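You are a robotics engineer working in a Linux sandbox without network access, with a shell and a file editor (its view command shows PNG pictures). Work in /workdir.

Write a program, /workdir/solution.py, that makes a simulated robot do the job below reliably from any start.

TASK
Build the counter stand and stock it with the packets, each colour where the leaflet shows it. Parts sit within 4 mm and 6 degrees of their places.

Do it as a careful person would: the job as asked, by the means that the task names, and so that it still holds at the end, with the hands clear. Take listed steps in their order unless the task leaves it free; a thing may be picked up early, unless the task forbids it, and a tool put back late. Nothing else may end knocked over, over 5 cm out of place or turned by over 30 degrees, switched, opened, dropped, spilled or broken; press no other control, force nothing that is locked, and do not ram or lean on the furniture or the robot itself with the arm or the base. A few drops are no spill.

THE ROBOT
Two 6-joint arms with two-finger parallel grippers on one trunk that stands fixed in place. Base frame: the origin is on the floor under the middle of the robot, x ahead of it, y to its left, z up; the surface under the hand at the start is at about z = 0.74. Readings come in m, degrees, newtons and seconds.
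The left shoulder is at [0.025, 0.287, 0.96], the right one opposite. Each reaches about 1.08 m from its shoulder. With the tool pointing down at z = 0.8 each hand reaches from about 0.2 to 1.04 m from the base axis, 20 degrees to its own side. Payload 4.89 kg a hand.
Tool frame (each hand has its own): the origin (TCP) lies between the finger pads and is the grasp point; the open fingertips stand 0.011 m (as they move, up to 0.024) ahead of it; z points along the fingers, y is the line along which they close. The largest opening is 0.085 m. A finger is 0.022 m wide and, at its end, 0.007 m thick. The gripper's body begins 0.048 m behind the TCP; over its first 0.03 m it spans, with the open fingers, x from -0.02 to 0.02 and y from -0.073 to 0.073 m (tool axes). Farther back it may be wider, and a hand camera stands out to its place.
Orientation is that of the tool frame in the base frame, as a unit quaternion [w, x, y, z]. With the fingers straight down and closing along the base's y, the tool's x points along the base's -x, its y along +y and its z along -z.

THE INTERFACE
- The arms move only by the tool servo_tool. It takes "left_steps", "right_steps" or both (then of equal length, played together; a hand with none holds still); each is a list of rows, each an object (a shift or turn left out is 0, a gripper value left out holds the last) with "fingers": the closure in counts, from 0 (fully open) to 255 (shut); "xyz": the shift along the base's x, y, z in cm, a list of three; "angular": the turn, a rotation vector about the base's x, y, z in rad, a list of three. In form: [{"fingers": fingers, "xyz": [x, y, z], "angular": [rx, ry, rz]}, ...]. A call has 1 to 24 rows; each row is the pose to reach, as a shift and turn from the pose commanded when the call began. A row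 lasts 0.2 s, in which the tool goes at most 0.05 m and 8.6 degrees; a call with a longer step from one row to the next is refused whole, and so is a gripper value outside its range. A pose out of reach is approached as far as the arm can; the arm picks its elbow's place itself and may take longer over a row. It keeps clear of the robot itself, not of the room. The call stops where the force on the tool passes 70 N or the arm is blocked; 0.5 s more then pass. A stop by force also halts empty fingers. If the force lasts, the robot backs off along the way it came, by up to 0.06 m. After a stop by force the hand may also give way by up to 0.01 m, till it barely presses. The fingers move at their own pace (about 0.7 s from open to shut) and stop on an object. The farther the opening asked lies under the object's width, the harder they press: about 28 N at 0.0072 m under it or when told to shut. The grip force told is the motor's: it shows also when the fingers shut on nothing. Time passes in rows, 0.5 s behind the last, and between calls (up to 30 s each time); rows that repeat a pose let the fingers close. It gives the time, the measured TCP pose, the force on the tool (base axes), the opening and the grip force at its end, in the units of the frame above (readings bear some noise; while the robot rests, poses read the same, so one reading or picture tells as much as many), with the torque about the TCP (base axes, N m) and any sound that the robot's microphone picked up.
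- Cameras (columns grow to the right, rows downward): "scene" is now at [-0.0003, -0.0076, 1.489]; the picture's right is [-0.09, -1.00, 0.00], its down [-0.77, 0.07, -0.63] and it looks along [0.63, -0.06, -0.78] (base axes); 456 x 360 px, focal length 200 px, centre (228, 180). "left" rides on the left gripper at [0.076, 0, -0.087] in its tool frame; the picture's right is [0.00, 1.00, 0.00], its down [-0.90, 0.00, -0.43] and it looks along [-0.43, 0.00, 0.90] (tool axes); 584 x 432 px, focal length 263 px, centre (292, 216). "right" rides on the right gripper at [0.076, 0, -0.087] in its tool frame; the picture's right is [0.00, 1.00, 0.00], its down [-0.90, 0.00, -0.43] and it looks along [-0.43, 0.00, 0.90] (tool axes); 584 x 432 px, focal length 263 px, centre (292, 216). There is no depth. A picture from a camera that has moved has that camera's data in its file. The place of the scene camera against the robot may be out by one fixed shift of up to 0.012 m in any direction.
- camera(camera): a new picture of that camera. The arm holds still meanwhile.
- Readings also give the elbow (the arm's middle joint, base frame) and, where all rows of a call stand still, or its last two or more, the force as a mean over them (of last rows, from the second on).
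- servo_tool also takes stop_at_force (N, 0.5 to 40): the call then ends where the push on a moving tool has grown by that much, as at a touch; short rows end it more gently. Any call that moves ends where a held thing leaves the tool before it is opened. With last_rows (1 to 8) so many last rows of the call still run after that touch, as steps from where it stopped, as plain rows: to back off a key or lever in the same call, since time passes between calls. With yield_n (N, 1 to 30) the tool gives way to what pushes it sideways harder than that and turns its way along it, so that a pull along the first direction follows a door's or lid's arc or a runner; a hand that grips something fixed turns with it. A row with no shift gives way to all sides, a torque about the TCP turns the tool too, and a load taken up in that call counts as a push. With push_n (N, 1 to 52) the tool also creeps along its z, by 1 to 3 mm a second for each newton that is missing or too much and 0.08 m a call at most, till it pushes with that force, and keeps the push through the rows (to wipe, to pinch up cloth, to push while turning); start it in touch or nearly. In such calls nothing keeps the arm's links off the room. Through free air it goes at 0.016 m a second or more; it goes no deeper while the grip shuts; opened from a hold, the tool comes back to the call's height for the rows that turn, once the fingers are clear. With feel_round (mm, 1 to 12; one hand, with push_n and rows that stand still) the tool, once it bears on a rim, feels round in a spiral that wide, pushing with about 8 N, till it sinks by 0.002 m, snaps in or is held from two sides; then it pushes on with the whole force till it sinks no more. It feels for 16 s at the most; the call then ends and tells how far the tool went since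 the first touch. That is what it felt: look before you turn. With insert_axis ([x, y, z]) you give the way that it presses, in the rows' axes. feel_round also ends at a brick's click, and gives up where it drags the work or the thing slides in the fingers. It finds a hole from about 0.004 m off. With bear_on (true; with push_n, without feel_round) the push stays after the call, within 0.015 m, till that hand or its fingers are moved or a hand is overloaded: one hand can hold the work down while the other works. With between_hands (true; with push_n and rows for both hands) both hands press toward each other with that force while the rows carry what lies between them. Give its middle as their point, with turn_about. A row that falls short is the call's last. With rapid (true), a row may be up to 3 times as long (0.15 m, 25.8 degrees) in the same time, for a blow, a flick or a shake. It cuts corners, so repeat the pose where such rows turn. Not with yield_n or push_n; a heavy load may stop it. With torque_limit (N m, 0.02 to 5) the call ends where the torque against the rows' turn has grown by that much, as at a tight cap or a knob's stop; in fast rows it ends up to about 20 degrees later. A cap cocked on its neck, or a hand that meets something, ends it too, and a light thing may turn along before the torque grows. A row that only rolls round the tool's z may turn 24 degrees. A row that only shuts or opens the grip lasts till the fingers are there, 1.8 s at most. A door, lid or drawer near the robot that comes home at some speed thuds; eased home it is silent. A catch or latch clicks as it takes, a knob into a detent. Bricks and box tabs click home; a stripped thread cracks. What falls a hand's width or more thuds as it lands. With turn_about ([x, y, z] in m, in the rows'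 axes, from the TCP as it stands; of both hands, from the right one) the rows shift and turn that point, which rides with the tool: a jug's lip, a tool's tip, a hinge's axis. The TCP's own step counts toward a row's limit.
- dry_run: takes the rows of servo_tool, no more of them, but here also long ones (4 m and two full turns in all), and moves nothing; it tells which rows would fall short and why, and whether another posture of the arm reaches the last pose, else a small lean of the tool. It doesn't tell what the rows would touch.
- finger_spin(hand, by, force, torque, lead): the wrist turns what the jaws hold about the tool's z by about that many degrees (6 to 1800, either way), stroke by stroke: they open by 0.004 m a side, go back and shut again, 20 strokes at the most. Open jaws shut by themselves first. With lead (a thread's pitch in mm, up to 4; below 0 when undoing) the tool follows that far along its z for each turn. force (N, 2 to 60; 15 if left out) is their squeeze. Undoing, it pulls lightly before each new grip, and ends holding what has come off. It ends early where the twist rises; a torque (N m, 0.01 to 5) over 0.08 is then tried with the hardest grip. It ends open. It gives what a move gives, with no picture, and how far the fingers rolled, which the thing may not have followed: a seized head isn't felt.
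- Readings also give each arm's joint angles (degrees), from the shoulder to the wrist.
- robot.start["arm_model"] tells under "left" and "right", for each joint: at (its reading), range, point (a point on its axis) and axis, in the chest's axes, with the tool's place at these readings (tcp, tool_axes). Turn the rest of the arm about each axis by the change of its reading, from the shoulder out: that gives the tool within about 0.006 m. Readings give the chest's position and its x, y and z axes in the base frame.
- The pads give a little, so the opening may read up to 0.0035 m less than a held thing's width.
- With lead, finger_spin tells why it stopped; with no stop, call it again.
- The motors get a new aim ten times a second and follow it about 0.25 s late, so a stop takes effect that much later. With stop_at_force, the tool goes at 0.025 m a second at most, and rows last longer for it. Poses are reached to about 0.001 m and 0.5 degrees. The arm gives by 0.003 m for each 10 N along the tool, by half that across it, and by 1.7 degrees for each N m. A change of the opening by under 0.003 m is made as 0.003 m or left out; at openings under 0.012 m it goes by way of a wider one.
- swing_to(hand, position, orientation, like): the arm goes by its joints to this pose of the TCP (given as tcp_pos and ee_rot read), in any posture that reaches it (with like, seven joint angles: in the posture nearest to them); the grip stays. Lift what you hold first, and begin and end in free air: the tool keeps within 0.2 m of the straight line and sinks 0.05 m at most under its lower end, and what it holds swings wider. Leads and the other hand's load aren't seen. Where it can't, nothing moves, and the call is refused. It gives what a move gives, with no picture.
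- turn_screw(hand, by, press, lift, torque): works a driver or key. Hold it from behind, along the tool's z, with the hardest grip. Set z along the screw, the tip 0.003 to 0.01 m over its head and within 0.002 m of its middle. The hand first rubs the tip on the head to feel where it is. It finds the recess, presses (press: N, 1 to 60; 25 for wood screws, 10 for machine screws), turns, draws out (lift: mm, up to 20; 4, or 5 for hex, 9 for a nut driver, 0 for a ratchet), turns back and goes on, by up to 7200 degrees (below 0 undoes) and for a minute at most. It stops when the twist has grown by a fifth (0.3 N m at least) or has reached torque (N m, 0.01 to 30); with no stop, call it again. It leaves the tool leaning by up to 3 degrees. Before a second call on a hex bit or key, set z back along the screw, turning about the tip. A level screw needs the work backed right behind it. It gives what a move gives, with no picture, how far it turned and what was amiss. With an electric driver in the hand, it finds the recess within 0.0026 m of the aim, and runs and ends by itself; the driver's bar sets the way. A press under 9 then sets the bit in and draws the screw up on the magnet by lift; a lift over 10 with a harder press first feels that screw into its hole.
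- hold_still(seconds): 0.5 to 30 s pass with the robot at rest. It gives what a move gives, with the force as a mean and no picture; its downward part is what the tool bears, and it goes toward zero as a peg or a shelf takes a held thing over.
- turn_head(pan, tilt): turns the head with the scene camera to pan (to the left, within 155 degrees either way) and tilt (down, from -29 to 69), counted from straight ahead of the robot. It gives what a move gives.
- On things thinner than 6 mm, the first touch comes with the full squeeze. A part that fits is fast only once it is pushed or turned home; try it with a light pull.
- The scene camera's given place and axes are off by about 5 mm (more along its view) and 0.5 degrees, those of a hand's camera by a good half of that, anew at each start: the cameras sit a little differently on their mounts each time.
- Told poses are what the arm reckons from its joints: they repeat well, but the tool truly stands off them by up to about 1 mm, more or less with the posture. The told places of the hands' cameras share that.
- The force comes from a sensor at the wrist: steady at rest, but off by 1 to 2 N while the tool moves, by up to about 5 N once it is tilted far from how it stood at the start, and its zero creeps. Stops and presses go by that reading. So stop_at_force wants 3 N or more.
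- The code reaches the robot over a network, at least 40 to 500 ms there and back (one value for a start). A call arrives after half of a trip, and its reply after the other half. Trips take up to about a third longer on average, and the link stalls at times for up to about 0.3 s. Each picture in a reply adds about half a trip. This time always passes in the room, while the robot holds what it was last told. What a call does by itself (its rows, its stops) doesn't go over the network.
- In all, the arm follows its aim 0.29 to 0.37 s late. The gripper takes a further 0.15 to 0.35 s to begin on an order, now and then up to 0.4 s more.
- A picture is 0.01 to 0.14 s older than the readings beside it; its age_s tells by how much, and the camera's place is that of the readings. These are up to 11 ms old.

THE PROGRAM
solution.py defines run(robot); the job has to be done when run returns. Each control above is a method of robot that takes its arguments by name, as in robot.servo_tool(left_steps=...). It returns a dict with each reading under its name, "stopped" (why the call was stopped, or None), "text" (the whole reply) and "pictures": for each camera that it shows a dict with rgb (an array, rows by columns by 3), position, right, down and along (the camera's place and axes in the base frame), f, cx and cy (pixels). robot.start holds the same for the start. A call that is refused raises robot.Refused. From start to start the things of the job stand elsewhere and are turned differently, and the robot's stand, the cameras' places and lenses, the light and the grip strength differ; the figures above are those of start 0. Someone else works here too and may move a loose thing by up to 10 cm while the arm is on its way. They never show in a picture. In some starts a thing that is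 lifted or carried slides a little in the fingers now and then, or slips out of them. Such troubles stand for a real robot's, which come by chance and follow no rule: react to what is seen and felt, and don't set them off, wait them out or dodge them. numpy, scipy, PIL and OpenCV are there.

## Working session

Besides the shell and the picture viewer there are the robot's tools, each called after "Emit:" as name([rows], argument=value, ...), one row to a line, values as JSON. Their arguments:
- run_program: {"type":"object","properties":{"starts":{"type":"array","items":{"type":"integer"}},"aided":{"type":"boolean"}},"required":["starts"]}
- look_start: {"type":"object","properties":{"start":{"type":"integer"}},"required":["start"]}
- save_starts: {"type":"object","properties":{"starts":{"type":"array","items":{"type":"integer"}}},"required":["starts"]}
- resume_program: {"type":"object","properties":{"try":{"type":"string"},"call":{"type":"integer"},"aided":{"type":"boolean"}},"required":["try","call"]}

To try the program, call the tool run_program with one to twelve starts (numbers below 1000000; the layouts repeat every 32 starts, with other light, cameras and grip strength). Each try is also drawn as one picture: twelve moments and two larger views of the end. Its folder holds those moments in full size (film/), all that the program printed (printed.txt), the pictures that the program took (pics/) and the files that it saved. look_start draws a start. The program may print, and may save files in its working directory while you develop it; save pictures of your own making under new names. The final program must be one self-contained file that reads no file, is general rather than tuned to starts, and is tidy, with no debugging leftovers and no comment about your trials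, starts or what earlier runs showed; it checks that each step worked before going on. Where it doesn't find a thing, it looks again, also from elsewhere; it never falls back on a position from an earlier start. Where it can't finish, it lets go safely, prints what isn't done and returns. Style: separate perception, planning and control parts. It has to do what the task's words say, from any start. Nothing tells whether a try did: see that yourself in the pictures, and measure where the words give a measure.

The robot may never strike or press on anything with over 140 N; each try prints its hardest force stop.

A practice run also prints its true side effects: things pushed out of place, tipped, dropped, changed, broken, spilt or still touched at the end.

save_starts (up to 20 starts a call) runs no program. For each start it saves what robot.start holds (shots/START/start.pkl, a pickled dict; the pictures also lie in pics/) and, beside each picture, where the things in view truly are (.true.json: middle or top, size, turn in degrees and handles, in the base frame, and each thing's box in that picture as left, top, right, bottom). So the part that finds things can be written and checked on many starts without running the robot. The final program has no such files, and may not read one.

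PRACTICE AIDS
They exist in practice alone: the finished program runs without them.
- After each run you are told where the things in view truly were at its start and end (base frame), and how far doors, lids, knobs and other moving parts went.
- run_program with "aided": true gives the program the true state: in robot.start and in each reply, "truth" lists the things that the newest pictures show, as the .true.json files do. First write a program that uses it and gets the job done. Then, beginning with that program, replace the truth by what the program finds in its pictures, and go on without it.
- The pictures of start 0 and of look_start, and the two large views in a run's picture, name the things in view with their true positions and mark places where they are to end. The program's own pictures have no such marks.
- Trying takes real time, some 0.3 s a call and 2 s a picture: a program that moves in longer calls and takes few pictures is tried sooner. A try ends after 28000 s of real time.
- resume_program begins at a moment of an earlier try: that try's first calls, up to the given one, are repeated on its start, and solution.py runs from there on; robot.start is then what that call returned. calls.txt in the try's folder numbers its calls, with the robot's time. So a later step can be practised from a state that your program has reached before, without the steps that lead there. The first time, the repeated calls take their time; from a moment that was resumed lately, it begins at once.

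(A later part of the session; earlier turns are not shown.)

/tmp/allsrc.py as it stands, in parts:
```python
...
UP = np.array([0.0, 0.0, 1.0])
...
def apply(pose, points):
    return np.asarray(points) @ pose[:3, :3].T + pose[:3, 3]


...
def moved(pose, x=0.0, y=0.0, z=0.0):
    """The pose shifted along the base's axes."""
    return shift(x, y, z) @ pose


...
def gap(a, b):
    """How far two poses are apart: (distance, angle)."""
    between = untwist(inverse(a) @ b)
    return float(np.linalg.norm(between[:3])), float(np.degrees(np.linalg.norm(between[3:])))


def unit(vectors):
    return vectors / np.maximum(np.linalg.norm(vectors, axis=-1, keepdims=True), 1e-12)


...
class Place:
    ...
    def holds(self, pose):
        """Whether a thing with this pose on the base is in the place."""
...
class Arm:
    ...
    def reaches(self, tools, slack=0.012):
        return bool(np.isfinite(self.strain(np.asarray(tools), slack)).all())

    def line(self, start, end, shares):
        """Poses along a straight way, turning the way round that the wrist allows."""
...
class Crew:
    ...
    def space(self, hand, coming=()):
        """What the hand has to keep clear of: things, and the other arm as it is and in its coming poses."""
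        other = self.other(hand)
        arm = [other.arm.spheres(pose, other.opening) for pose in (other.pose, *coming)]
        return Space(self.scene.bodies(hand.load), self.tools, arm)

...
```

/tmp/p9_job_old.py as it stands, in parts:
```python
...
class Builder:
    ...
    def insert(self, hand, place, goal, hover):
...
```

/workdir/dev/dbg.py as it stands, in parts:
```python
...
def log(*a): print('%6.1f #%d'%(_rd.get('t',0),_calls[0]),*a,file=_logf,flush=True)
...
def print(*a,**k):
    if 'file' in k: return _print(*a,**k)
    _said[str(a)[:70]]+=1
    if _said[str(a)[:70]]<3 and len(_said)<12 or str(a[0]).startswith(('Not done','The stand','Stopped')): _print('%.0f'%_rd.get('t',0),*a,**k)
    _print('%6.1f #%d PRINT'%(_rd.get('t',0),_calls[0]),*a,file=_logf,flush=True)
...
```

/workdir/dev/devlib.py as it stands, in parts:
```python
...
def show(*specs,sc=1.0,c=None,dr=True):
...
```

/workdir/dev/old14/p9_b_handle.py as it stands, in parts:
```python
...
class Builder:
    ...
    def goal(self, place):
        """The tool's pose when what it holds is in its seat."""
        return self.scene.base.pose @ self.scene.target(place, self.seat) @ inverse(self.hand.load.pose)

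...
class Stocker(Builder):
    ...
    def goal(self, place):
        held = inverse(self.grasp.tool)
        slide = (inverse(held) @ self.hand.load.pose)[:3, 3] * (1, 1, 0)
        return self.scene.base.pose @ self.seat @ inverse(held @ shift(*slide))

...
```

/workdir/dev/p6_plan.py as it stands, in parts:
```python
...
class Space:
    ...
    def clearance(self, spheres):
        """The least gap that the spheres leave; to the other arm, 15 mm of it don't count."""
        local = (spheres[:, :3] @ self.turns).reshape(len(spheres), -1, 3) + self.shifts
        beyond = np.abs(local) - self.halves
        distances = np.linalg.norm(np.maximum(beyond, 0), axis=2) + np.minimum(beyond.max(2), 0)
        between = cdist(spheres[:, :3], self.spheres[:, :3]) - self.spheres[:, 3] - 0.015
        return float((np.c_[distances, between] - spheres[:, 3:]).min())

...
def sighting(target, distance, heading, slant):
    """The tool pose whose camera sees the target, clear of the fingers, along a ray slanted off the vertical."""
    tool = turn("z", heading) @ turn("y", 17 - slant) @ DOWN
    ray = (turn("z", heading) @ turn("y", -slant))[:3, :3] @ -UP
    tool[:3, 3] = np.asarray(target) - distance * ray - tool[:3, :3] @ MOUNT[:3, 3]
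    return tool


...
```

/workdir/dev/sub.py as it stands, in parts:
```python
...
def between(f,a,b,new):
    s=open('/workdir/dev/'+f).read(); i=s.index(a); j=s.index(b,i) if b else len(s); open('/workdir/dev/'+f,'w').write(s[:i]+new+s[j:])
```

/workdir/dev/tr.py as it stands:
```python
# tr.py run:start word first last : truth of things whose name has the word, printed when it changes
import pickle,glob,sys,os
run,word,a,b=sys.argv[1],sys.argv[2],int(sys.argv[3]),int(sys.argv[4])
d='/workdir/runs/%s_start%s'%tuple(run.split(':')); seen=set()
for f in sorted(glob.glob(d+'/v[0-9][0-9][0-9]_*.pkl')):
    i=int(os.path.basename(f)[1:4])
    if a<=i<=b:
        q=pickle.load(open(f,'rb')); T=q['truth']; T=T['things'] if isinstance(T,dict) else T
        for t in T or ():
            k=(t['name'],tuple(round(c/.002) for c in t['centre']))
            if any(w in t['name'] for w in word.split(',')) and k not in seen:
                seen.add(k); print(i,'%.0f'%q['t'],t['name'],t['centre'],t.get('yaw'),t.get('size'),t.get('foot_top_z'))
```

View /workdir/dev/a.png

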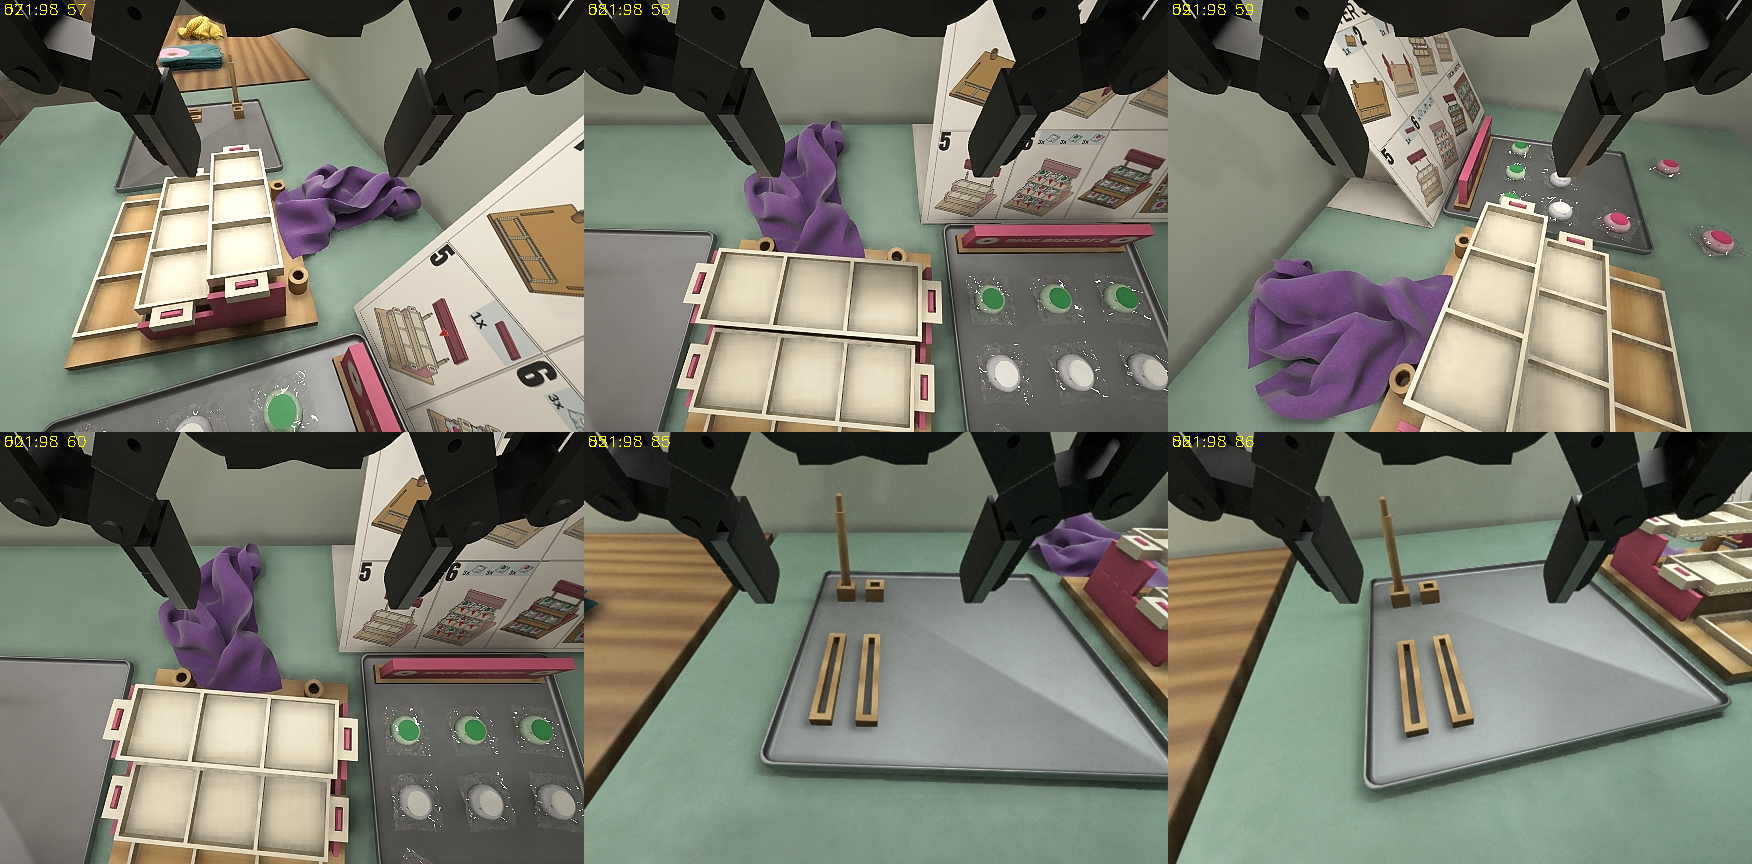

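```bash
cd /workdir/dev; awk '/DROP post/{f=1} f' ../runs/021_start99/log.txt | grep -E "find|wide|PRINT|SEEK|TAKE|RELAY|DRAG|DROP| 20 f" | cut -c1-250 | head -30; cat > /tmp/a.py <<'EOF'
exec(open('/workdir/dev/devlib.py').read())
show(('021:99',[79,80,81,82,83,84]),sc=1.0,dr=False)
EOF
python3 /tmp/a.py
```

```text
 427.9 #216 DROP post
 434.8 #216 PRINT right post: the post slipped out of the left hand
 437.7 #218 SEEK post
 459.5 #228    find post [79, 80, 81, 82] 0.5s [('(948.0 187.5 742.2 yaw 174.9 lean 86.4)', np.float64(0.77))] guesses [1.0, 0.98, 0.96, 0.95, 0.94, 0.87, 0.87, 0.86, 0.84, 0.79]
 478.0 #235   L 20 f None  (440.0 560.0 1040.0 yaw -0.2 lean 0.1) d [0. 0. 0.] F [-0.4 -0.4 -0.4] w 85.3 g 0.0
 499.0 #244    wide [87, 88] 0.8s post  (942.1 179.3 755.6 yaw 173.5 lean 87.0) by [ 6.   -9.61  9.11 -0.65  0.69 -0.78] seen 184 m 0.82
 499.0 #244 RELAY post right post
 499.0 #244 TAKE 
 508.7 #247 PRINT right post: the post is not where it was
 512.1 #249 SEEK post
 530.3 #258    find post [90, 91, 92, 93] 0.3s [('(847.0 307.6 843.1 yaw -72.9 lean 37.3)', np.float64(0.78))] guesses [0.98, 0.93, 0.9, 0.87, 0.82, 0.8, 0.76, 0.75, 0.72, 0.72]
 549.3 #265   L 20 f None  (439.6 560.5 1040.1 yaw 0.1 lean 0.2) d [-0.4  0.5  0.1] F [-0.9 -0.2 -0.3] w 85.3 g 0.0
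 569.2 #274    wide [98, 99] 1.0s post  (846.2 308.3 843.5 yaw -72.9 lean 37.1) by [ 0.97 -0.42 -0.    0.09 -0.13  0.  ] seen 143 m 0.05
 569.2 #274 PRINT right post: the post is not where it was
 573.6 #276 SEEK post
 578.5 #277   L 20 f 0  (834.3 254.1 999.6 yaw 75.1 lean 18.0) d [ 0.31  0.49 -0.13] F [-1.4  0.9  0.1] w 85.3 g 0.0
 590.3 #284    find post [100, 101, 102, 103] 0.8s [('(664.0 427.1 754.1 yaw 50.3 lean 89.8)', np.float64(0.79))] guesses [0.96, 0.96, 0.95, 0.95, 0.95, 0.94, 0.93, 0.93, 0.93, 0.93]
 605.8 #290   L 20 f None  (440.2 559.9 1039.6 yaw 0.0 lean 0.2) d [ 0.2 -0.1 -0.4] F [-0.5 -0.8 -0.2] w 85.3 g 0.0
 622.9 #299    wide [108, 109] 0.0s post  (874.9 423.7 737.9 yaw 0.0 lean 0.7) by [ 1.71 -0.93 -5.78 -0.12 -0.66 -0.  ] seen 150 m 0.92
 622.9 #299 TAKE 
 634.9 #306    wide [111] 0.0s post left (50.5 -0.5 91.0 yaw -30.1 lean 30.6) by [-0.72 -0.11 -0.    0.07  0.64 -0.  ] seen 59 m 0.90
 644.2 #311    wide [112, 113] 0.0s post left (52.0 -0.6 90.1 yaw -30.1 lean 30.8) by [-1.86  0.37 -0.   -0.22  0.21 -0.  ] seen 106 m 0.92
 647.2 #314    wide [114, 115] 0.0s post left (54.4 -0.8 88.7 yaw -30.1 lean 31.7) by [-1.36 -0.17  0.    0.08  1.09 -0.  ] seen 85 m 0.89
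 649.5 #317    wide [116, 117] 0.1s post left (54.9 -0.6 88.4 yaw -30.1 lean 32.2) by [-0.64 -0.29 -0.   -0.02  0.33  0.  ] seen 92 m 0.86
 674.8 #329    wide [120, 121] 0.0s post  (664.1 427.9 754.2 yaw 50.1 lean 90.0) by [ 0.57  0.61  0.    0.27 -0.01  0.  ] seen 141 m 0.77
 674.8 #329 RELAY post left post
 674.8 #329 DRAG 
 694.0 #339    wide [123, 124] 0.0s post  (664.1 428.8 756.6 yaw 87.9 lean 90.4) by [ 1.23  2.39  0.    0.46 -0.09 -0.  ] seen 177 m 0.77
 694.0 #339 TAKE 
 706.7 #346 PRINT left post: the fingers missed the post
```

View /workdir/dev/a.png

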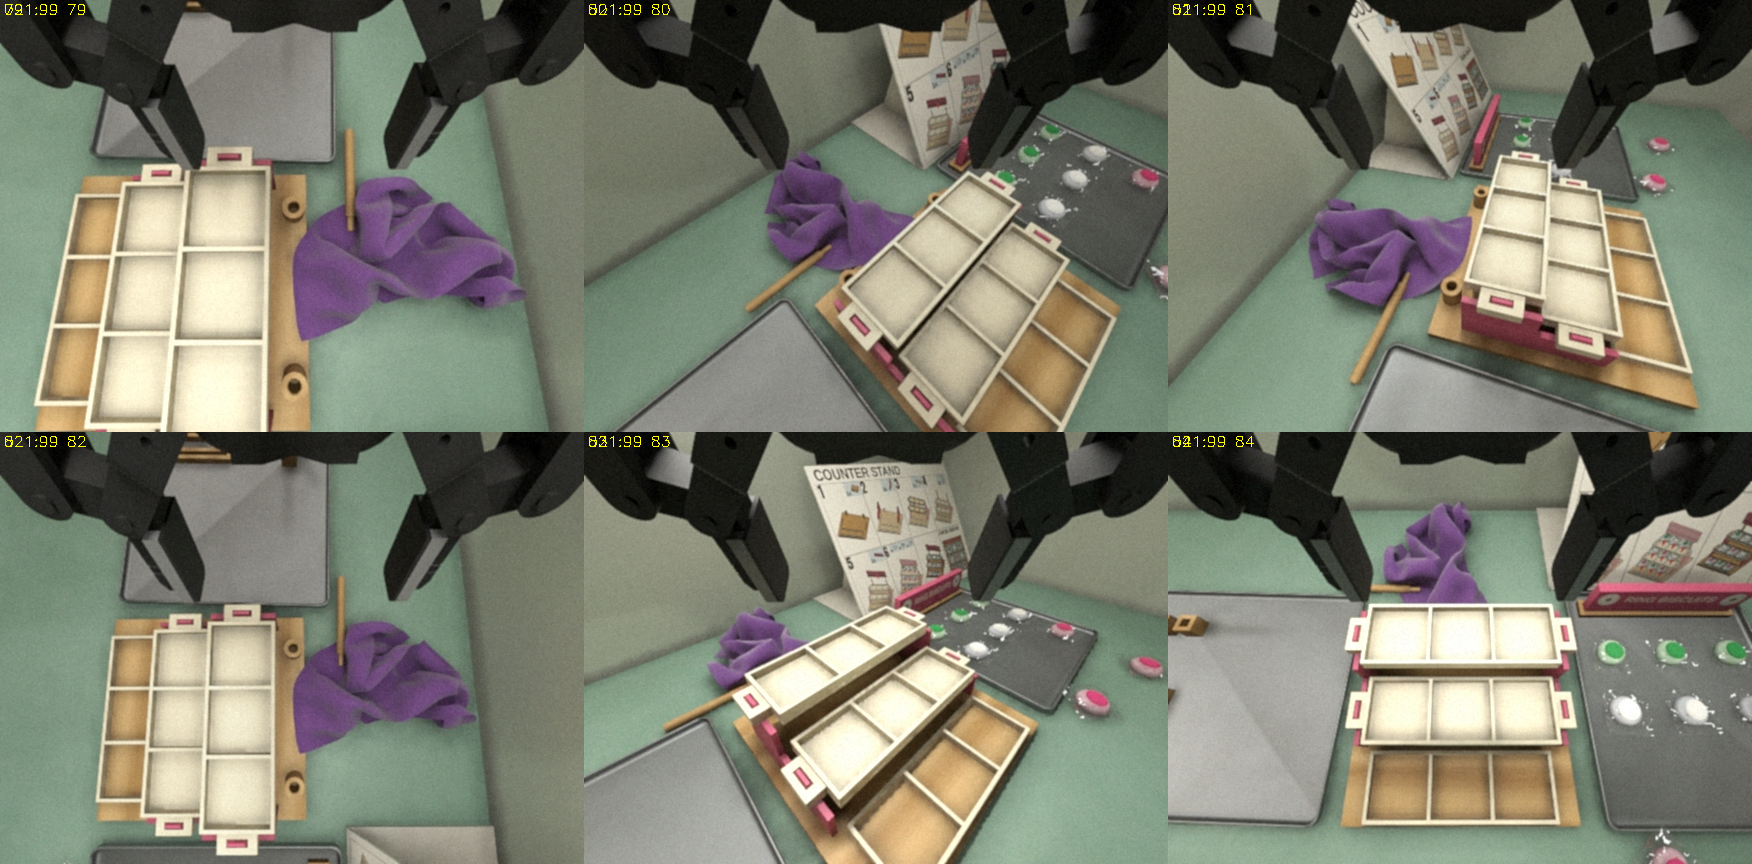

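```bash
cd /workdir/dev; sed -n 276,440p ../runs/021_start100/log.txt | grep -vE " view | f 0  | PARK|!! f|!! re" | cut -c1-260 | head -75; python3 tr.py 021:100 side,shelf,base 40 90
```

```text
 302.4 #129 DROP shelf
 309.9 #129   L 19 f None  (600.3 -101.3 862.3 yaw 2.3 lean 0.4) d [ 0.13 -0.17 -0.04] F [1.  0.  0.8] w 0.0 g 34.2
 309.9 #129   !! line_up Setback('the shelf slipped out of the left hand')
 309.9 #129 PRINT lower shelf: the shelf slipped out of the left hand
 309.9 #129 RECOVER
 311.5 #130   R 2 f None  (440.0 -439.7 1040.3 yaw -0.1 lean 0.2) d [0.  0.3 0.3] F [-0.5 -0.1  0.9] w 85.3 g 0.0
 311.5 #130 WITHDRAW left
 313.4 #131   L 4 f None  (600.4 -101.3 882.2 yaw 2.3 lean 0.4) d [ 0.1  0.1 -0.1] F [ 0.7 -0.2  0. ] w 0.0 g 33.8
 313.4 #131 SEEK shelf
 318.7 #132   L 21 f None  (439.8 560.1 1040.3 yaw 0.3 lean 0.4) d [-0.2  0.1  0.3] F [1.  0.  0.2] w 0.0 g 33.9
 336.1 #140 IDENTIFY shelf  
 336.1 #140    find shelf [47, 48, 49, 50] 1.3s [('(589.0 -24.4 780.1 yaw -157.8 lean 26.5)', np.float64(0.98))] guesses [0.97, 0.94, 0.94, 0.9, 0.9, 0.9, 0.9, 0.9, 0.9, 0.9]
 336.1 #140 REVIEW
 336.1 #140 CHECK_STAND
 344.7 #141   R 13 f None  (439.5 -439.8 1040.0 yaw -0.0 lean 0.2) d [-0.5  0.2  0. ] F [0.9 0.6 0.8] w 85.3 g 0.0
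 359.1 #146   L 20 f None  (440.2 560.1 1040.2 yaw -0.1 lean 0.4) d [0.2 0.1 0.2] F [0.8 0.  0.3] w 85.3 g 0.0
 366.2 #150    fit [51, 52, 53, 54] 0.3s
 366.2 #150        base  (615.3 -64.8 740.6 yaw 2.2 lean 0.1) by [ 0.5   0.11  0.01 -0.   -0.04  0.04] seen 2403 m 0.87
 366.2 #150        side  (23.6 -117.9 1.5 yaw -0.1 lean 0.5) by [ 0.16  0.03 -0.32 -0.27  0.   -0.03] seen 529 m 0.83
 366.2 #150        side  (22.5 116.6 2.0 yaw 0.4 lean 5.9) by [ 0.07 -0.74 -0.07 -6.05 -0.02  0.09] seen 501 m 0.83
 366.2 #150    STAND right side 529/0.83 [0.6, -0.9, -0.1, -0.4, -0.3, -0.1]; left side 501/0.83 [-0.5, -0.4, 0.4, -5.9, -0.2, 0.4];
 366.2 #150 FILL left side
 366.2 #150 FETCH left side
 366.2 #150 EXAMINE side
 370.9 #151   R 13 f None  (440.4 -440.0 1039.8 yaw 0.0 lean 0.3) d [ 0.4  0.  -0.2] F [-0.5 -0.1 -0.2] w 85.3 g 0.0
 379.4 #155    wide [55, 56] 0.0s side  (632.9 51.3 742.5 yaw 2.0 lean 6.8) by [-0.45 -1.17 -0.42 -1.01  0.23 -0.62] seen 287 m 0.80
 379.4 #155    fit [55, 56] 0.0s
 379.4 #155        side  (632.9 51.3 742.5 yaw 2.0 lean 6.8) by [-0.02 -0.03 -0.   -0.02  0.01 -0.  ] seen 287 m 0.81
 379.4 #155 TAKE 
 384.8 #156   L 18 f 171  (647.5 68.3 881.8 yaw 2.1 lean 6.7) d [ 0.17 -0.06 -0.01] F [ 0.6 -0.3  1. ] w 28.1 g 0.1
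 384.8 #157    fit [57] 0.0s
 384.8 #157        side  (634.0 51.4 742.5 yaw 1.9 lean 6.7) by [ 1.06  0.12  0.    0.09 -0.01 -0.01] seen 138 m 0.78
 387.0 #158   L 2 f None  (648.6 68.1 881.8 yaw 2.0 lean 6.7) d [ 0.21 -0.18 -0.01] F [0.6 0.  0.7] w 28.1 g 0.1
 391.3 #159   L 16 f None {'stop_at_force': 5} (648.7 59.5 809.1 yaw 2.1 lean 6.7) d [ 0.02 -0.22  0.23] F [ 0.4 -0.2  0.8] M [0.05, 0.03, -0.01] w 28.1 g 0.1
 393.0 #160   L 1 f 255  (648.8 59.6 809.2 yaw 2.1 lean 6.5) d [ 0.12 -0.12  0.33] F [0.5 0.  0.9] w 6.1 g 40.8
 395.3 #161   L 6 f None  (648.8 59.7 849.2 yaw 2.0 lean 6.7) d [ 0.12 -0.02  0.33] F [ 0.3 -0.3  0.3] w 6.1 g 39.9
 395.3 #161 LINE_UP  
 395.3 #162    wide [58] 0.5s side left (6.6 2.0 70.9 yaw -1.3 lean 16.4) by [ 8.36  1.99 -4.05  0.75 16.42  1.27] seen 92 m 0.80
 395.3 #162    fit [58] 0.1s
 395.3 #162        side left (4.6 1.9 72.1 yaw -1.3 lean 17.0) by [ 2.26 -0.11 -0.58 -0.07  0.57 -0.02] seen 85 m 0.76
 395.3 #162        base  (615.5 -65.1 740.1 yaw 2.3 lean 0.1) by [ 0.16 -0.3  -0.48 -0.13  0.06  0.06] seen 221 m 0.71
 395.3 #162        side  (23.5 -118.0 1.6 yaw -0.1 lean 0.4) by [-0.07 -0.1   0.03  0.14 -0.01 -0.05] seen 20 m 1.00
 398.0 #163   R 2 f None  (440.5 -439.9 1039.9 yaw 0.0 lean 0.3) d [ 0.5  0.1 -0.1] F [-0.1 -0.1  0. ] w 85.3 g 0.1
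 402.6 #164   L 17 f None  (439.8 560.7 1040.0 yaw 0.1 lean 0.1) d [-0.2  0.7  0. ] F [ 0.8 -0.3 -0.3] w 6.1 g 40.2
 402.6 #164   !! line_up Setback('no clear way for the left hand')
 402.6 #164 PRINT left side: no clear way for the left hand
 402.6 #164 RECOVER
 404.1 #165   R 2 f None  (440.5 -439.9 1039.9 yaw 0.0 lean 0.3) d [ 0.5  0.1 -0.1] F [ 0.  -0.1  0. ] w 85.3 g 0.0
 404.1 #165 WITHDRAW left
 406.0 #166   L 4 f None  (439.8 560.2 1059.8 yaw 0.1 lean 0.0) d [-0.1 -0.3 -0.2] F [ 0.9 -0.1 -0.4] w 6.1 g 40.3
 406.0 #166 FILL left side
 406.0 #166 LINE_UP  
 406.0 #167    wide [59] 0.0s side left (5.8 0.0 75.8 yaw -0.1 lean 20.1) by [ 0.01  0.02 -3.86 -0.2   3.13  0.12] seen 82 m 0.78
 406.0 #167    fit [59] 0.0s
 406.0 #167        side left (8.2 -0.0 78.5 yaw -0.1 lean 22.3) by [-1.38 -0.05 -3.37 -0.04  2.16 -0.02] seen 86 m 0.74
 406.0 #167        base  (615.4 -64.9 739.8 yaw 2.5 lean 0.1) by [-0.09  0.29 -0.33 -0.01  0.03  0.21] seen 162 m 0.70
 406.0 #167        side  (23.5 -118.0 1.6 yaw -0.1 lean 0.4) by [0. 0. 0. 0. 0. 0.] seen 0 m 0.00
 408.3 #168   R 2 f None  (440.5 -439.9 1039.9 yaw 0.0 lean 0.3) d [ 0.5  0.1 -0.1] F [-0.1 -0.4 -0.2] w 85.3 g 0.0
 409.8 #169   L 2 f None  (440.1 559.3 1040.1 yaw 0.1 lean 0.1) d [ 0.1 -0.7  0.1] F [ 0.6 -0.1  0.3] w 6.1 g 40.7
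 409.8 #169   !! line_up Setback('no clear way for the left hand')
 409.8 #169 PRINT left side: no clear way for the left hand
 409.8 #169 RECOVER
 411.3 #170   R 2 f None  (439.5 -440.0 1039.7 yaw -0.0 lean 0.3) d [-0.5  0.  -0.3] F [-0.6  0.   0.1] w 85.3 g 0.0
 411.3 #170 WITHDRAW left
 413.3 #171   L 4 f None  (440.3 559.4 1060.4 yaw 0.1 lean 0.0) d [0.2 0.1 0.3] F [ 0.7 -0.2  0.2] w 6.1 g 40.5
 413.3 #171 FILL left side
 413.3 #171 SET_DOWN 
 413.3 #171 LINE_UP  
 413.3 #172    wide [60] 0.0s side left (11.1 -0.0 81.1 yaw -0.1 lean 24.8) by [-1.71 -0.   -3.51 -0.16  2.54  0.08] seen 92 m 0.77
 413.3 #172    fit [60] 0.0s
 413.3 #172        side left (20.2 -0.1 88.0 yaw -0.0 lean 31.4) by [ -5.29  -0.06 -10.11   0.05   6.6   -0.07] seen 100 m 0.88
 413.3 #172        base  (615.9 -65.1 739.7 yaw 2.5 lean 0.1) by [ 0.46 -0.28 -0.01  0.    0.01  0.  ] seen 166 m 0.70
 413.3 #172        side  (23.5 -118.0 1.6 yaw -0.1 lean 0.4) by [0. 0. 0. 0. 0. 0.] seen 0 m 0.00
 415.5 #173   R 2 f None  (439.6 -440.1 1039.7 yaw -0.0 lean 0.3) d [-0.4 -0.1 -0.3] F [-0.6  0.3  0.2] w 85.3 g 0.1
 417.0 #174   L 2 f None  (440.2 560.2 1040.6 yaw 0.1 lean 0.1) d [0.2 0.2 0.6] F [ 0.8 -0.2  0. ] w 6.1 g 40.2
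40 253 stand base [0.616, -0.065, 0.761] -88.0 [0.266, 0.27, 0.042] [0.74, 0.782]
40 253 stepped side [0.634, 0.053, 0.809] -87.0 [0.006, 0.152, 0.095] [0.761, 0.857]
40 253 pocket shelf [0.627, 0.261, 0.751] -3.0 [0.254, 0.074, 0.015] [0.744, 0.759]
40 253 stepped side [0.644, -0.182, 0.79] -88.0 [0.006, 0.152, 0.095] [0.743, 0.838]
40 253 pocket shelf [0.622, 0.158, 0.751] -3.0 [0.254, 0.074, 0.015] [0.744, 0.759]
41 268 stepped side [0.633, 0.053, 0.79] -88.0 [0.006, 0.152, 0.095] [0.743, 0.838]
46 302 pocket shelf [0.622, 0.158, 0.792] -3.0 [0.254, 0.074, 0.015] [0.784, 0.799]
47 323 stepped side [0.633, 0.057, 0.791] -88.0 [0.006, 0.152, 0.095] [0.743, 0.838]
47 323 pocket shelf [0.586, -0.027, 0.788] -66.0 [0.254, 0.074, 0.015] [0.752, 0.824]
58 395 stepped side [0.633, 0.057, 0.831] -88.0 [0.006, 0.152, 0.095] [0.783, 0.878]
58 395 pocket shelf [0.57, -0.027, 0.771] -52.0 [0.254, 0.074, 0.015] [0.753, 0.79]
59 406 stepped side [0.424, 0.56, 1.041] -90.0 [0.006, 0.152, 0.095] [0.993, 1.089]
60 413 stepped side [0.424, 0.56, 1.042] -90.0 [0.006, 0.152, 0.095] [0.994, 1.09]
61 449 stepped side [0.356, 0.504, 0.003] 101.0 [0.006, 0.152, 0.095] [0.0, 0.006]
```

```bash
cd /workdir/dev; cat > /tmp/a.py <<'EOF'
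exec(open('/workdir/dev/devlib.py').read())
show(('021:100',[51,57,58,59]),sc=1.4,dr=True)
EOF
python3 /tmp/a.py
```

```text
(no output)
```

View /workdir/dev/a.png

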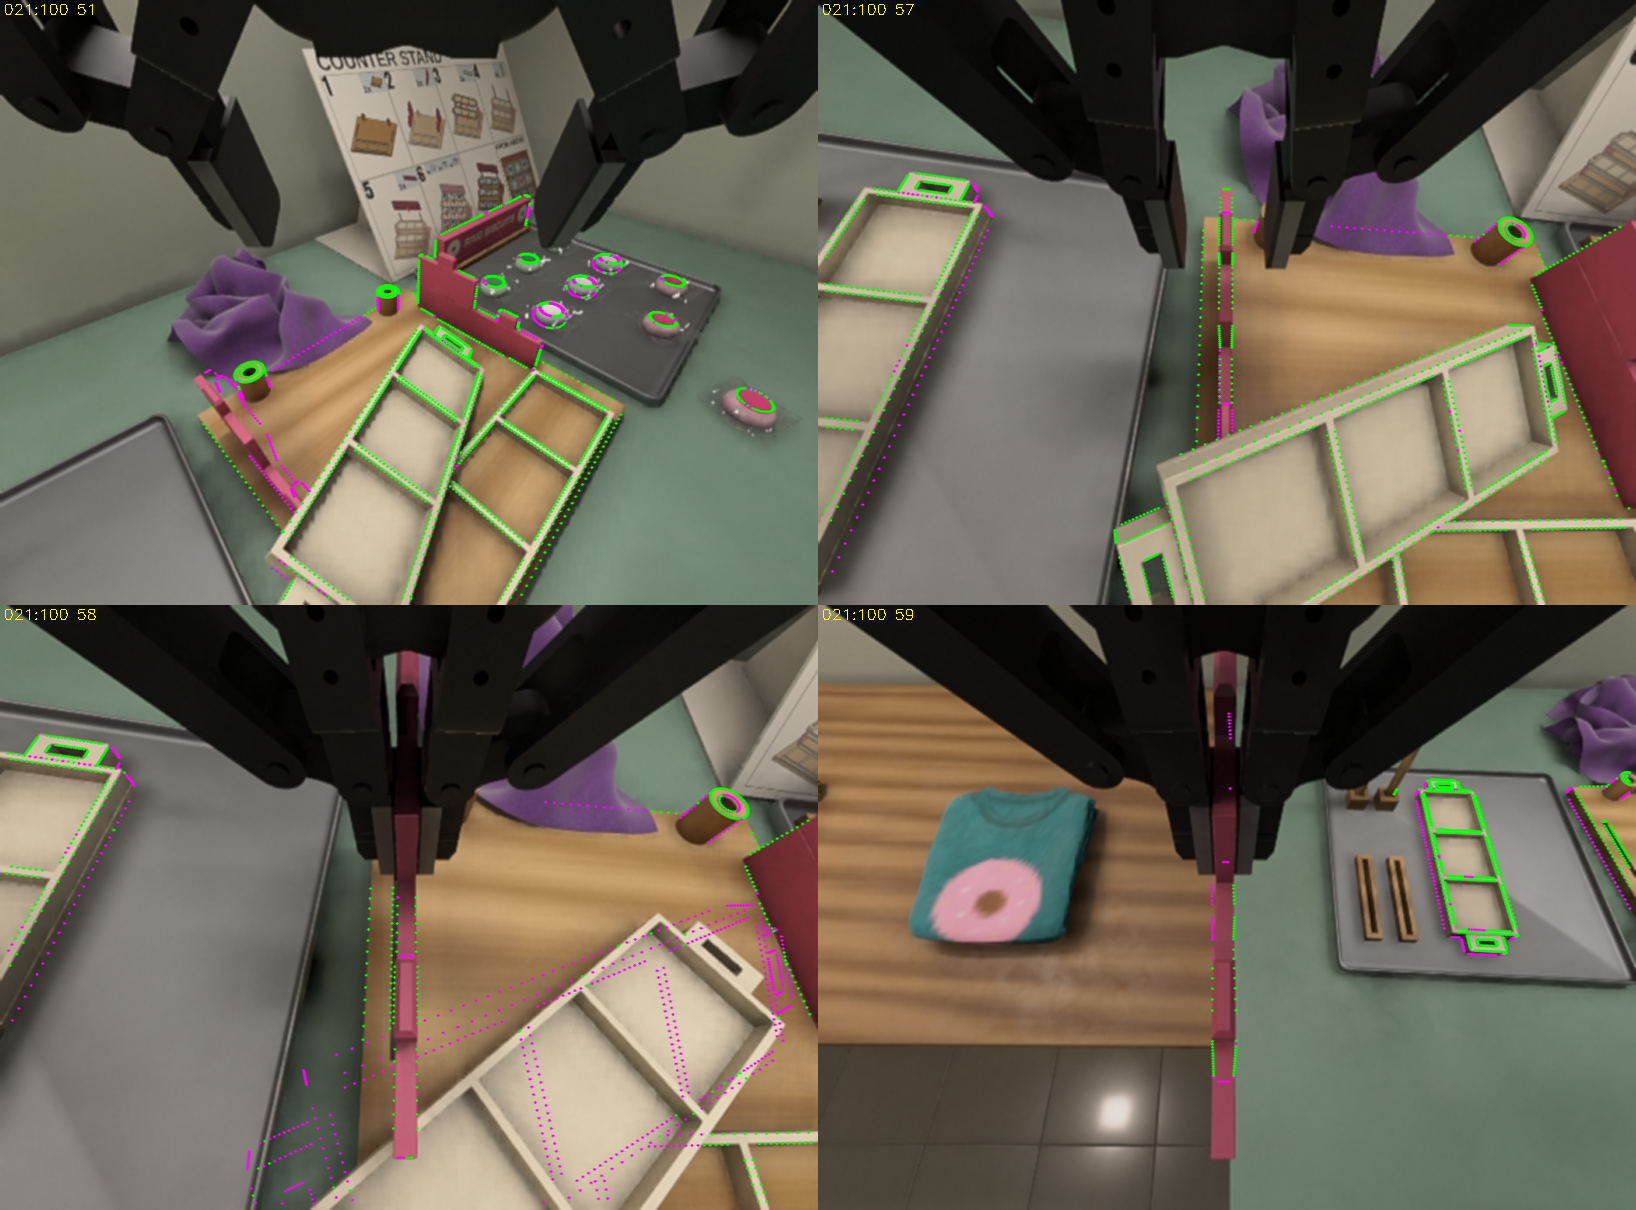

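```bash
cd /workdir/dev; mkdir -p bak21; cp p[0-9]_*.py bak21/; cat sub.py; cat > /tmp/e.py <<'EOF'
import sys; sys.path.insert(0,'/workdir/dev')
from sub import *
between('p6_plan.py','@dataclass\nclass Mover:','def sighting(','''@dataclass
class Mover:
    """An arm, with the opening of its gripper and the body that it holds."""
    arm: Arm
    opening: float
    load: Body = None

    def spheres(self, tool):
        """The room that it takes up, with some more under the load, which may slide in the fingers."""
        spheres = self.arm.spheres(tool, self.opening)
        if self.load is None:
            return spheres
        skin = apply(tool @ self.load.pose, self.load.shape.skin)
        return np.concatenate([spheres, np.pad(np.r_[skin, skin - 0.015 * UP], ((0, 0), (0, 1)))])

    def passes(self, space, poses, margin):
        """Whether the straight ways between the poses are within reach and clear by the margin.

        Only right over their ends may they come as close to things as the ends do.
        """
        def shares(distance, angle):
            count = int(max(distance / 0.02, angle / 8)) + 1
            return np.arange(1, count + 1) / count

        def clear(tool):
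            eased = [room + 0.3 * (np.linalg.norm((tool - end)[:2, 3]) + 0.002 * gap(tool, end)[1]) for end, room in ends]
            return space.clearance(self.spheres(tool)) > min(margin, *eased)

        ends = [(end, space.clearance(self.spheres(end)) - 0.002) for end in (poses[0], poses[-1])]
        tools = [tool for start, end in zip(poses, poses[1:]) for tool in self.arm.line(start, end, shares)]
        return self.arm.reaches(tools, 0.006) and all(map(clear, tools[len(tools) // 2::3] + tools))

    def route(self, space, start, goal):
        """Poses that lead to the goal by the lowest clear way, or None."""
        def raised(tool, height, back):
            toward = unit((self.arm.shoulder - tool[:3, 3]) * [1, 1, 0])
            return moved(tool, *(back * toward + max(height - tool[2, 3], 0) * UP))

        heights = np.arange(min(start[2, 3], goal[2, 3]) + 0.025, 1.17, 0.025)
        options = sorted(product(heights, (0, 0.06, 0.14), (0, 0.06, 0.14)), key=sum)
        for margin in (0.018, 0.006):
            if self.passes(space, [start, goal], margin):
                return [goal]
            for height, first, second in options:
                poses = [start, raised(start, height, first), raised(goal, height, second), goal]
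                if self.arm.reaches(poses[1:], 0.006) and self.passes(space, poses, margin):
                    return [pose for before, pose in zip(poses, poses[1:]) if max(gap(before, pose)) > 1e-4]
        return None


''')
EOF
python3 /tmp/e.py; sed -n 40,60p p6_plan.py; cat t5.py | head -70
```

```text
def sub(f,*pairs):
    s=open('/workdir/dev/'+f).read()
    for a,b in zip(pairs[::2],pairs[1::2]):
        assert s.count(a)==1,(f,a,s.count(a)); s=s.replace(a,b)
    open('/workdir/dev/'+f,'w').write(s)
def between(f,a,b,new):
    s=open('/workdir/dev/'+f).read(); i=s.index(a); j=s.index(b,i) if b else len(s); open('/workdir/dev/'+f,'w').write(s[:i]+new+s[j:])
class Mover:
    """An arm, with the opening of its gripper and the body that it holds."""
    arm: Arm
    opening: float
    load: Body = None

    def spheres(self, tool):
        """The room that it takes up, with some more under the load, which may slide in the fingers."""
        spheres = self.arm.spheres(tool, self.opening)
        if self.load is None:
            return spheres
        skin = apply(tool @ self.load.pose, self.load.shape.skin)
        return np.concatenate([spheres, np.pad(np.r_[skin, skin - 0.015 * UP], ((0, 0), (0, 1)))])

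    def passes(self, space, poses, margin):
        """Whether the straight ways between the poses are within reach and clear by the margin.

        Only right over their ends may they come as close to things as the ends do.
        """
        def shares(distance, angle):
            count = int(max(distance / 0.02, angle / 8)) + 1
exec(open('/workdir/dev/devlib.py').read())
class FakeRobot:
    def __init__(s,n): s.start=pickle.load(open(f'/workdir/shots/{n}/start.pkl','rb'))
def world(s):
    T=truth_bodies(start_truth(s)); scene=Scene(); crew=Crew(FakeRobot(s),scene); sv=Survey(crew)
    h=T['header'][0]; scene.corner=h.pose[:2,3]+[-.575,-.312]; scene.base=T['base'][0]
    for k in ('shelf','side','header','post'): scene.loose+=sorted(T[k],key=lambda b:b.pose[1,3])
    sv.furnish([Body(ROOM,shift(*scene.corner,TABLE)),Body(TRUNK,shift())])
    for t in T['packet']:
        b=Body(PACKETS[0],upright(*t['centre'][:2],t['centre'][2]-.009,wrap(t['yaw']+90,90))); b.t=t; scene.loose.append(b)
    return scene,crew,sv
def desc(m):
    t=m.grasp.tool; return '%s h%.0f t%.0f c%.0f'%('L' if m.arm.shoulder[1]>0 else 'R',yaw_of(t@DOWN),lean_of(t@DOWN),m.grasp.cost)
if __name__=='__main__':
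  for s in map(int,sys.argv[1:]):
    scene,crew,sv=world(s); B=Builder(crew,sv); t0=time.time(); o=''
    for place in ASSEMBLY:
        bs=[b for b in scene.loose if b.shape is place.shape]
        if not bs: continue
        body=bs[0]
        m=B.plan(body,place)
        if m is None:
            o+=' NO '+place.name
            B.take=lambda m:print('take',desc(m)); B.set_down=lambda r:print('down',r[:3,3],yaw_of(r),lean_of(r))
            B.relay(body,place)
        scene.mount(place,body,place.pose)
    t1=time.time()
    S=Stocker(crew,sv); S.examine=lambda b:None
    P=pockets([[PACKETS[0]]*3]*3)
    for b,place in zip([b for b in scene.loose],P):
        m=S.plan(b,place); o+=' | '+(desc(m) if m else 'NONE %s %s'%(place.name,b.t))
    print(s,'%.1f %.1f'%(t1-t0,time.time()-t1),o,flush=True)
```

```bash
cd /workdir/dev; cat > /tmp/a.py <<'EOF'
exec(open('/workdir/dev/devlib.py').read())
ims=[]
for run,idx,c in (('021:85',[150,151,152,154],None),):
    pass
import subprocess
print(subprocess.run('python3 tr.py 021:85 packet 145 160; python3 tr.py 021:82 packet 125 140; python3 tr.py 021:75 packet 110 220|tail -12; python3 tr.py 021:96 packet 170 220|tail',shell=True,capture_output=True,text=True).stdout)
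EOF
python3 /tmp/a.py; grep -n "DROP\|SEEK\|find .* packet" ../runs/021_start96/log.txt | tail -42 | head -24| cut -c1-250
```

```text
145 814 shop packet [0.548, -0.514, 0.753] -83.0 [0.058, 0.06, 0.017] [0.744, 0.762]
145 814 shop packet [0.741, -0.314, 0.753] -36.0 [0.058, 0.06, 0.017] [0.743, 0.764]
145 814 shop packet [0.562, -0.184, 0.763] -90.0 [0.058, 0.06, 0.017] [0.754, 0.771]
145 814 shop packet [0.647, -0.5, 0.753] -95.0 [0.058, 0.06, 0.017] [0.744, 0.761]
145 814 shop packet [0.427, -0.329, 0.749] 82.0 [0.058, 0.06, 0.017] [0.74, 0.757]
145 814 shop packet [0.647, -0.415, 0.753] -85.0 [0.058, 0.06, 0.017] [0.744, 0.761]
145 814 shop packet [0.754, -0.5, 0.753] 88.0 [0.058, 0.06, 0.017] [0.744, 0.761]
145 814 shop packet [0.64, -0.184, 0.802] -90.0 [0.058, 0.06, 0.017] [0.793, 0.81]
151 848 shop packet [0.744, -0.323, 0.753] -45.0 [0.058, 0.06, 0.017] [0.744, 0.761]
125 680 shop packet [0.576, -0.321, 0.757] -90.0 [0.058, 0.06, 0.017] [0.732, 0.782]
125 680 shop packet [0.729, -0.379, 0.753] -90.0 [0.058, 0.06, 0.017] [0.744, 0.761]
125 680 shop packet [0.565, -0.464, 0.753] -85.0 [0.058, 0.06, 0.017] [0.744, 0.761]
125 680 shop packet [0.647, -0.549, 0.753] -95.0 [0.058, 0.06, 0.017] [0.744, 0.761]
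125 680 shop packet [0.552, -0.376, 0.753] -151.0 [0.058, 0.06, 0.017] [0.743, 0.764]
125 680 shop packet [0.647, -0.464, 0.753] -85.0 [0.058, 0.06, 0.017] [0.744, 0.761]
125 680 shop packet [0.742, -0.564, 0.753] -97.0 [0.058, 0.06, 0.017] [0.744, 0.761]
125 680 shop packet [0.647, -0.379, 0.753] -90.0 [0.058, 0.06, 0.017] [0.744, 0.761]
144 779 shop packet [0.564, -0.418, 0.753] 96.0 [0.058, 0.06, 0.017] [0.744, 0.761]
147 794 shop packet [0.564, -0.418, 0.793] 96.0 [0.058, 0.06, 0.017] [0.784, 0.802]
148 804 shop packet [0.639, -0.215, 0.829] 179.0 [0.058, 0.06, 0.017] [0.82, 0.838]
150 813 shop packet [0.641, -0.215, 0.802] 179.0 [0.058, 0.06, 0.017] [0.793, 0.81]
155 829 shop packet [0.647, -0.515, 0.793] -85.0 [0.058, 0.06, 0.017] [0.784, 0.802]
156 837 shop packet [0.718, -0.214, 0.865] -90.0 [0.058, 0.06, 0.017] [0.856, 0.874]
158 845 shop packet [0.716, -0.213, 0.837] -89.0 [0.058, 0.06, 0.017] [0.828, 0.845]
163 863 shop packet [0.555, -0.603, 0.793] -137.0 [0.058, 0.06, 0.017] [0.783, 0.804]
164 878 shop packet [0.56, -0.144, 0.793] -180.0 [0.058, 0.06, 0.017] [0.782, 0.803]
166 886 shop packet [0.561, -0.146, 0.763] 180.0 [0.058, 0.06, 0.017] [0.754, 0.771]
171 903 shop packet [0.647, -0.6, 0.792] -95.0 [0.058, 0.06, 0.017] [0.783, 0.802]
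172 916 shop packet [0.648, -0.586, 0.753] -98.0 [0.058, 0.06, 0.017] [0.744, 0.761]
170 941 shop packet [0.639, -0.116, 0.802] -2.0 [0.058, 0.06, 0.017] [0.793, 0.81]
170 941 shop packet [0.719, -0.113, 0.837] -91.0 [0.058, 0.06, 0.017] [0.828, 0.845]
170 941 shop packet [0.729, -0.499, 0.753] -95.0 [0.058, 0.06, 0.017] [0.744, 0.761]
170 941 shop packet [0.637, -0.182, 0.802] -90.0 [0.058, 0.06, 0.017] [0.793, 0.81]
172 950 shop packet [0.559, -0.042, 0.763] -90.0 [0.058, 0.06, 0.017] [0.754, 0.771]
177 969 shop packet [0.647, -0.499, 0.792] -95.0 [0.058, 0.06, 0.017] [0.783, 0.802]
178 985 shop packet [0.65, -0.328, 0.753] -163.0 [0.058, 0.06, 0.017] [0.744, 0.761]
211 1159 shop packet [0.729, -0.499, 0.792] -95.0 [0.058, 0.06, 0.017] [0.783, 0.801]
212 1170 shop packet [0.717, -0.046, 0.866] -91.0 [0.058, 0.06, 0.017] [0.857, 0.875]
214 1179 shop packet [0.716, -0.042, 0.837] -90.0 [0.058, 0.06, 0.017] [0.828, 0.845]

63:  47.2 #24    find pink packet [0, 1, 2, 3, 4, 5, 6, 7, 8, 9, 10] ['(567.0 -395.0 743.7 yaw 0.0 lean 0.0)', '(481.0 -325.0 743.7 yaw 0.0 lean 0.0)', '(383.0 -391.0 743.7 yaw 0.0 lean 0.0)']
104: 105.7 #41 SEEK side
332: 328.3 #154 DROP shelf
342: 335.6 #156 SEEK shelf
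516: 495.6 #242 DROP post
526: 505.1 #244 SEEK post
691: 678.7 #326    find pink packet [116, 117] ['(566.0 -396.0 746.7 yaw 0.0 lean 0.0)']
743: 719.2 #349    find white packet [124, 125] ['(648.0 -328.0 746.7 yaw 0.0 lean 0.0)']
794: 761.5 #372    find green packet [132, 133] ['(730.0 -330.0 746.7 yaw 0.0 lean 0.0)']
846: 802.1 #395    find green packet [140, 141] ['(730.0 -414.0 746.7 yaw 0.0 lean 0.0)']
899: 843.0 #418    find pink packet [148, 149] ['(478.0 -326.0 743.7 yaw 0.0 lean 0.0)']
948: 878.9 #440    find white packet [156, 157] ['(650.0 -412.0 743.7 yaw 0.0 lean 0.0)']
997: 913.8 #462    find pink packet [164, 165] ['(386.0 -392.0 743.7 yaw 0.0 lean 0.0)']
1056: 958.2 #488    find white packet [174, 175] ['(650.0 -496.0 746.7 yaw 0.0 lean 0.0)']
1077: 968.8 #497 DROP white packet
1088: 980.4 #499 SEEK white packet
1098: 998.1 #507    find white packet [178, 179, 180, 181] ['(637.2 -226.4 814.0 yaw 0.0 lean 0.0)', '(631.2 -192.4 820.0 yaw 0.0 lean 0.0)', '(649.2 -322.4 748.0 yaw 0.0 lean 0.0)', '(691.2 -208.4 820.0 yaw 0.0 lean 0.0)', '(773.2 -222.4 760.0 yaw 0
1124:1032.4 #521    find white packet [186, 187] ['(682.2 -271.4 820.0 yaw 0.0 lean 0.0)', '(630.2 -271.4 814.0 yaw 0.0 lean 0.0)']
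1141:1038.6 #525 SEEK white packet
1151:1054.0 #533    find white packet [189, 190, 191, 192] ['(646.1 -257.6 826.0 yaw 0.0 lean 0.0)', '(636.1 -223.6 826.0 yaw 0.0 lean 0.0)', '(650.1 -325.6 742.0 yaw 0.0 lean 0.0)', '(688.1 -223.6 832.0 yaw 0.0 lean 0.0)', '(726.1 -227.6 832.0 yaw 0
1177:1088.6 #547    find white packet [197, 198] ['(691.1 -212.6 826.0 yaw 0.0 lean 0.0)', '(629.1 -224.6 823.0 yaw 0.0 lean 0.0)', '(601.1 -302.6 832.0 yaw 0.0 lean 0.0)', '(647.1 -302.6 832.0 yaw 0.0 lean 0.0)', '(691.1 -286.6 823.0 yaw 0.0 lean 0.
1196:1099.0 #551 SEEK white packet
1206:1113.0 #559    find white packet [200, 201, 202, 203] ['(635.9 -244.2 826.0 yaw 0.0 lean 0.0)', '(649.9 -324.2 748.0 yaw 0.0 lean 0.0)', '(619.9 -286.2 856.0 yaw 0.0 lean 0.0)', '(633.9 -48.2 856.0 yaw 0.0 lean 0.0)', '(691.9 -210.2 820.0 yaw 0.
1232:1148.4 #573    find green packet [208, 209] ['(730.0 -500.0 746.7 yaw 0.0 lean 0.0)']
```

```bash
cd /workdir/dev; cat > /tmp/b.py <<'EOF'
import re,glob,numpy as np,collections
R=collections.defaultdict(list)
for f in sorted(glob.glob('/workdir/runs/02[01]_*/log.txt')+glob.glob('/workdir/runs/018_*/log.txt')):
    L=open(f).read().split('\n')
    for i,l in enumerate(L):
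        m=re.search(r'wide \[(\d+), (\d+)\] \S+ (\w+) packet  \((.*?)\) .* seen (\d+) m ([\d.]+)',l)
        if m:
            nxt=next((x for x in L[i:i+40] if 'LINE_UP' in x or 'PRINT' in x or 'DRAG' in x),'')
            R[m[3],'ok' if 'PRINT' not in nxt else 'bad'].append((float(m[6]),int(m[5]),f[14:25],int(m[1]),m[4][:22]))
for k,v in sorted(R.items()):
    v.sort(); print(k,len(v),[x[0] for x in v])
    if k[1]=='ok': print('   ',v[:3])
    else: print('   ',v[-6:])
EOF
python3 /tmp/b.py
```

```text
('green', 'bad') 26 [0.17, 0.18, 0.19, 0.19, 0.19, 0.2, 0.2, 0.2, 0.2, 0.2, 0.2, 0.2, 0.2, 0.2, 0.2, 0.21, 0.21, 0.21, 0.21, 0.21, 0.21, 0.22, 0.22, 0.23, 0.33, 1.0]
    [(0.21, 104, '021_start85', 492, '729.7 -311.7 823.2 yaw'), (0.22, 104, '021_start85', 318, '729.6 -311.8 823.3 yaw'), (0.22, 104, '021_start85', 340, '729.4 -311.3 822.8 yaw'), (0.23, 104, '021_start85', 448, '729.2 -311.3 822.7 yaw'), (0.33, 104, '021_start85', 159, '750.7 -489.2 786.3 yaw'), (1.0, 104, '021_start82', 252, '646.9 -80.7 812.4 yaw ')]
('green', 'ok') 23 [1.0, 1.0, 1.0, 1.0, 1.0, 1.0, 1.0, 1.0, 1.0, 1.0, 1.0, 1.0, 1.0, 1.0, 1.0, 1.0, 1.0, 1.0, 1.0, 1.0, 1.0, 1.0, 1.0]
    [(1.0, 104, '020_start72', 114, '879.0 -179.7 743.1 yaw'), (1.0, 104, '020_start72', 122, '878.9 -264.8 742.9 yaw'), (1.0, 104, '020_start72', 162, '879.2 -349.8 743.0 yaw')]
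('pink', 'bad') 4 [0.36, 0.4, 0.41, 1.0]
    [(0.36, 104, '021_start82', 178, '576.3 -315.9 744.5 yaw'), (0.4, 104, '021_start82', 143, '575.9 -317.4 746.4 yaw'), (0.41, 104, '021_start82', 132, '576.1 -317.1 744.1 yaw'), (1.0, 104, '021_start82', 313, '555.5 -391.5 745.0 yaw')]
('pink', 'ok') 34 [0.34, 0.42, 0.43, 0.43, 0.45, 0.45, 0.46, 0.51, 0.51, 0.92, 0.96, 1.0, 1.0, 1.0, 1.0, 1.0, 1.0, 1.0, 1.0, 1.0, 1.0, 1.0, 1.0, 1.0, 1.0, 1.0, 1.0, 1.0, 1.0, 1.0, 1.0, 1.0, 1.0, 1.0]
    [(0.34, 104, '021_start82', 189, '576.5 -313.5 745.9 yaw'), (0.42, 104, '021_start82', 277, '566.8 -329.4 744.5 yaw'), (0.43, 104, '021_start82', 266, '566.8 -329.1 744.7 yaw')]
('white', 'bad') 17 [0.21, 0.23, 0.23, 0.38, 0.38, 0.4, 0.4, 0.4, 0.41, 0.41, 0.41, 0.42, 0.45, 0.47, 0.49, 0.51, 0.71]
    [(0.42, 208, '021_start85', 514, '603.3 -197.5 856.6 yaw'), (0.45, 208, '021_start85', 517, '600.0 -184.5 847.5 yaw'), (0.47, 208, '021_start75', 233, '623.4 -284.7 832.6 yaw'), (0.49, 208, '021_start96', 216, '618.2 -194.3 825.9 yaw'), (0.51, 208, '021_start96', 271, '636.2 -189.0 817.8 yaw'), (0.71, 208, '021_start82', 345, '641.0 -91.8 793.9 yaw ')]
('white', 'ok') 24 [0.35, 0.37, 0.45, 0.67, 0.68, 0.7, 0.73, 0.74, 0.74, 0.75, 0.75, 0.75, 0.76, 0.76, 0.76, 0.76, 0.77, 0.77, 0.78, 0.8, 0.81, 0.83, 0.83, 0.84]
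    [(0.35, 208, '021_start85', 252, '668.5 -194.3 825.1 yaw'), (0.37, 208, '021_start96', 197, '689.9 -211.8 826.9 yaw'), (0.45, 206, '021_start96', 238, '689.0 -213.5 830.5 yaw')]
```

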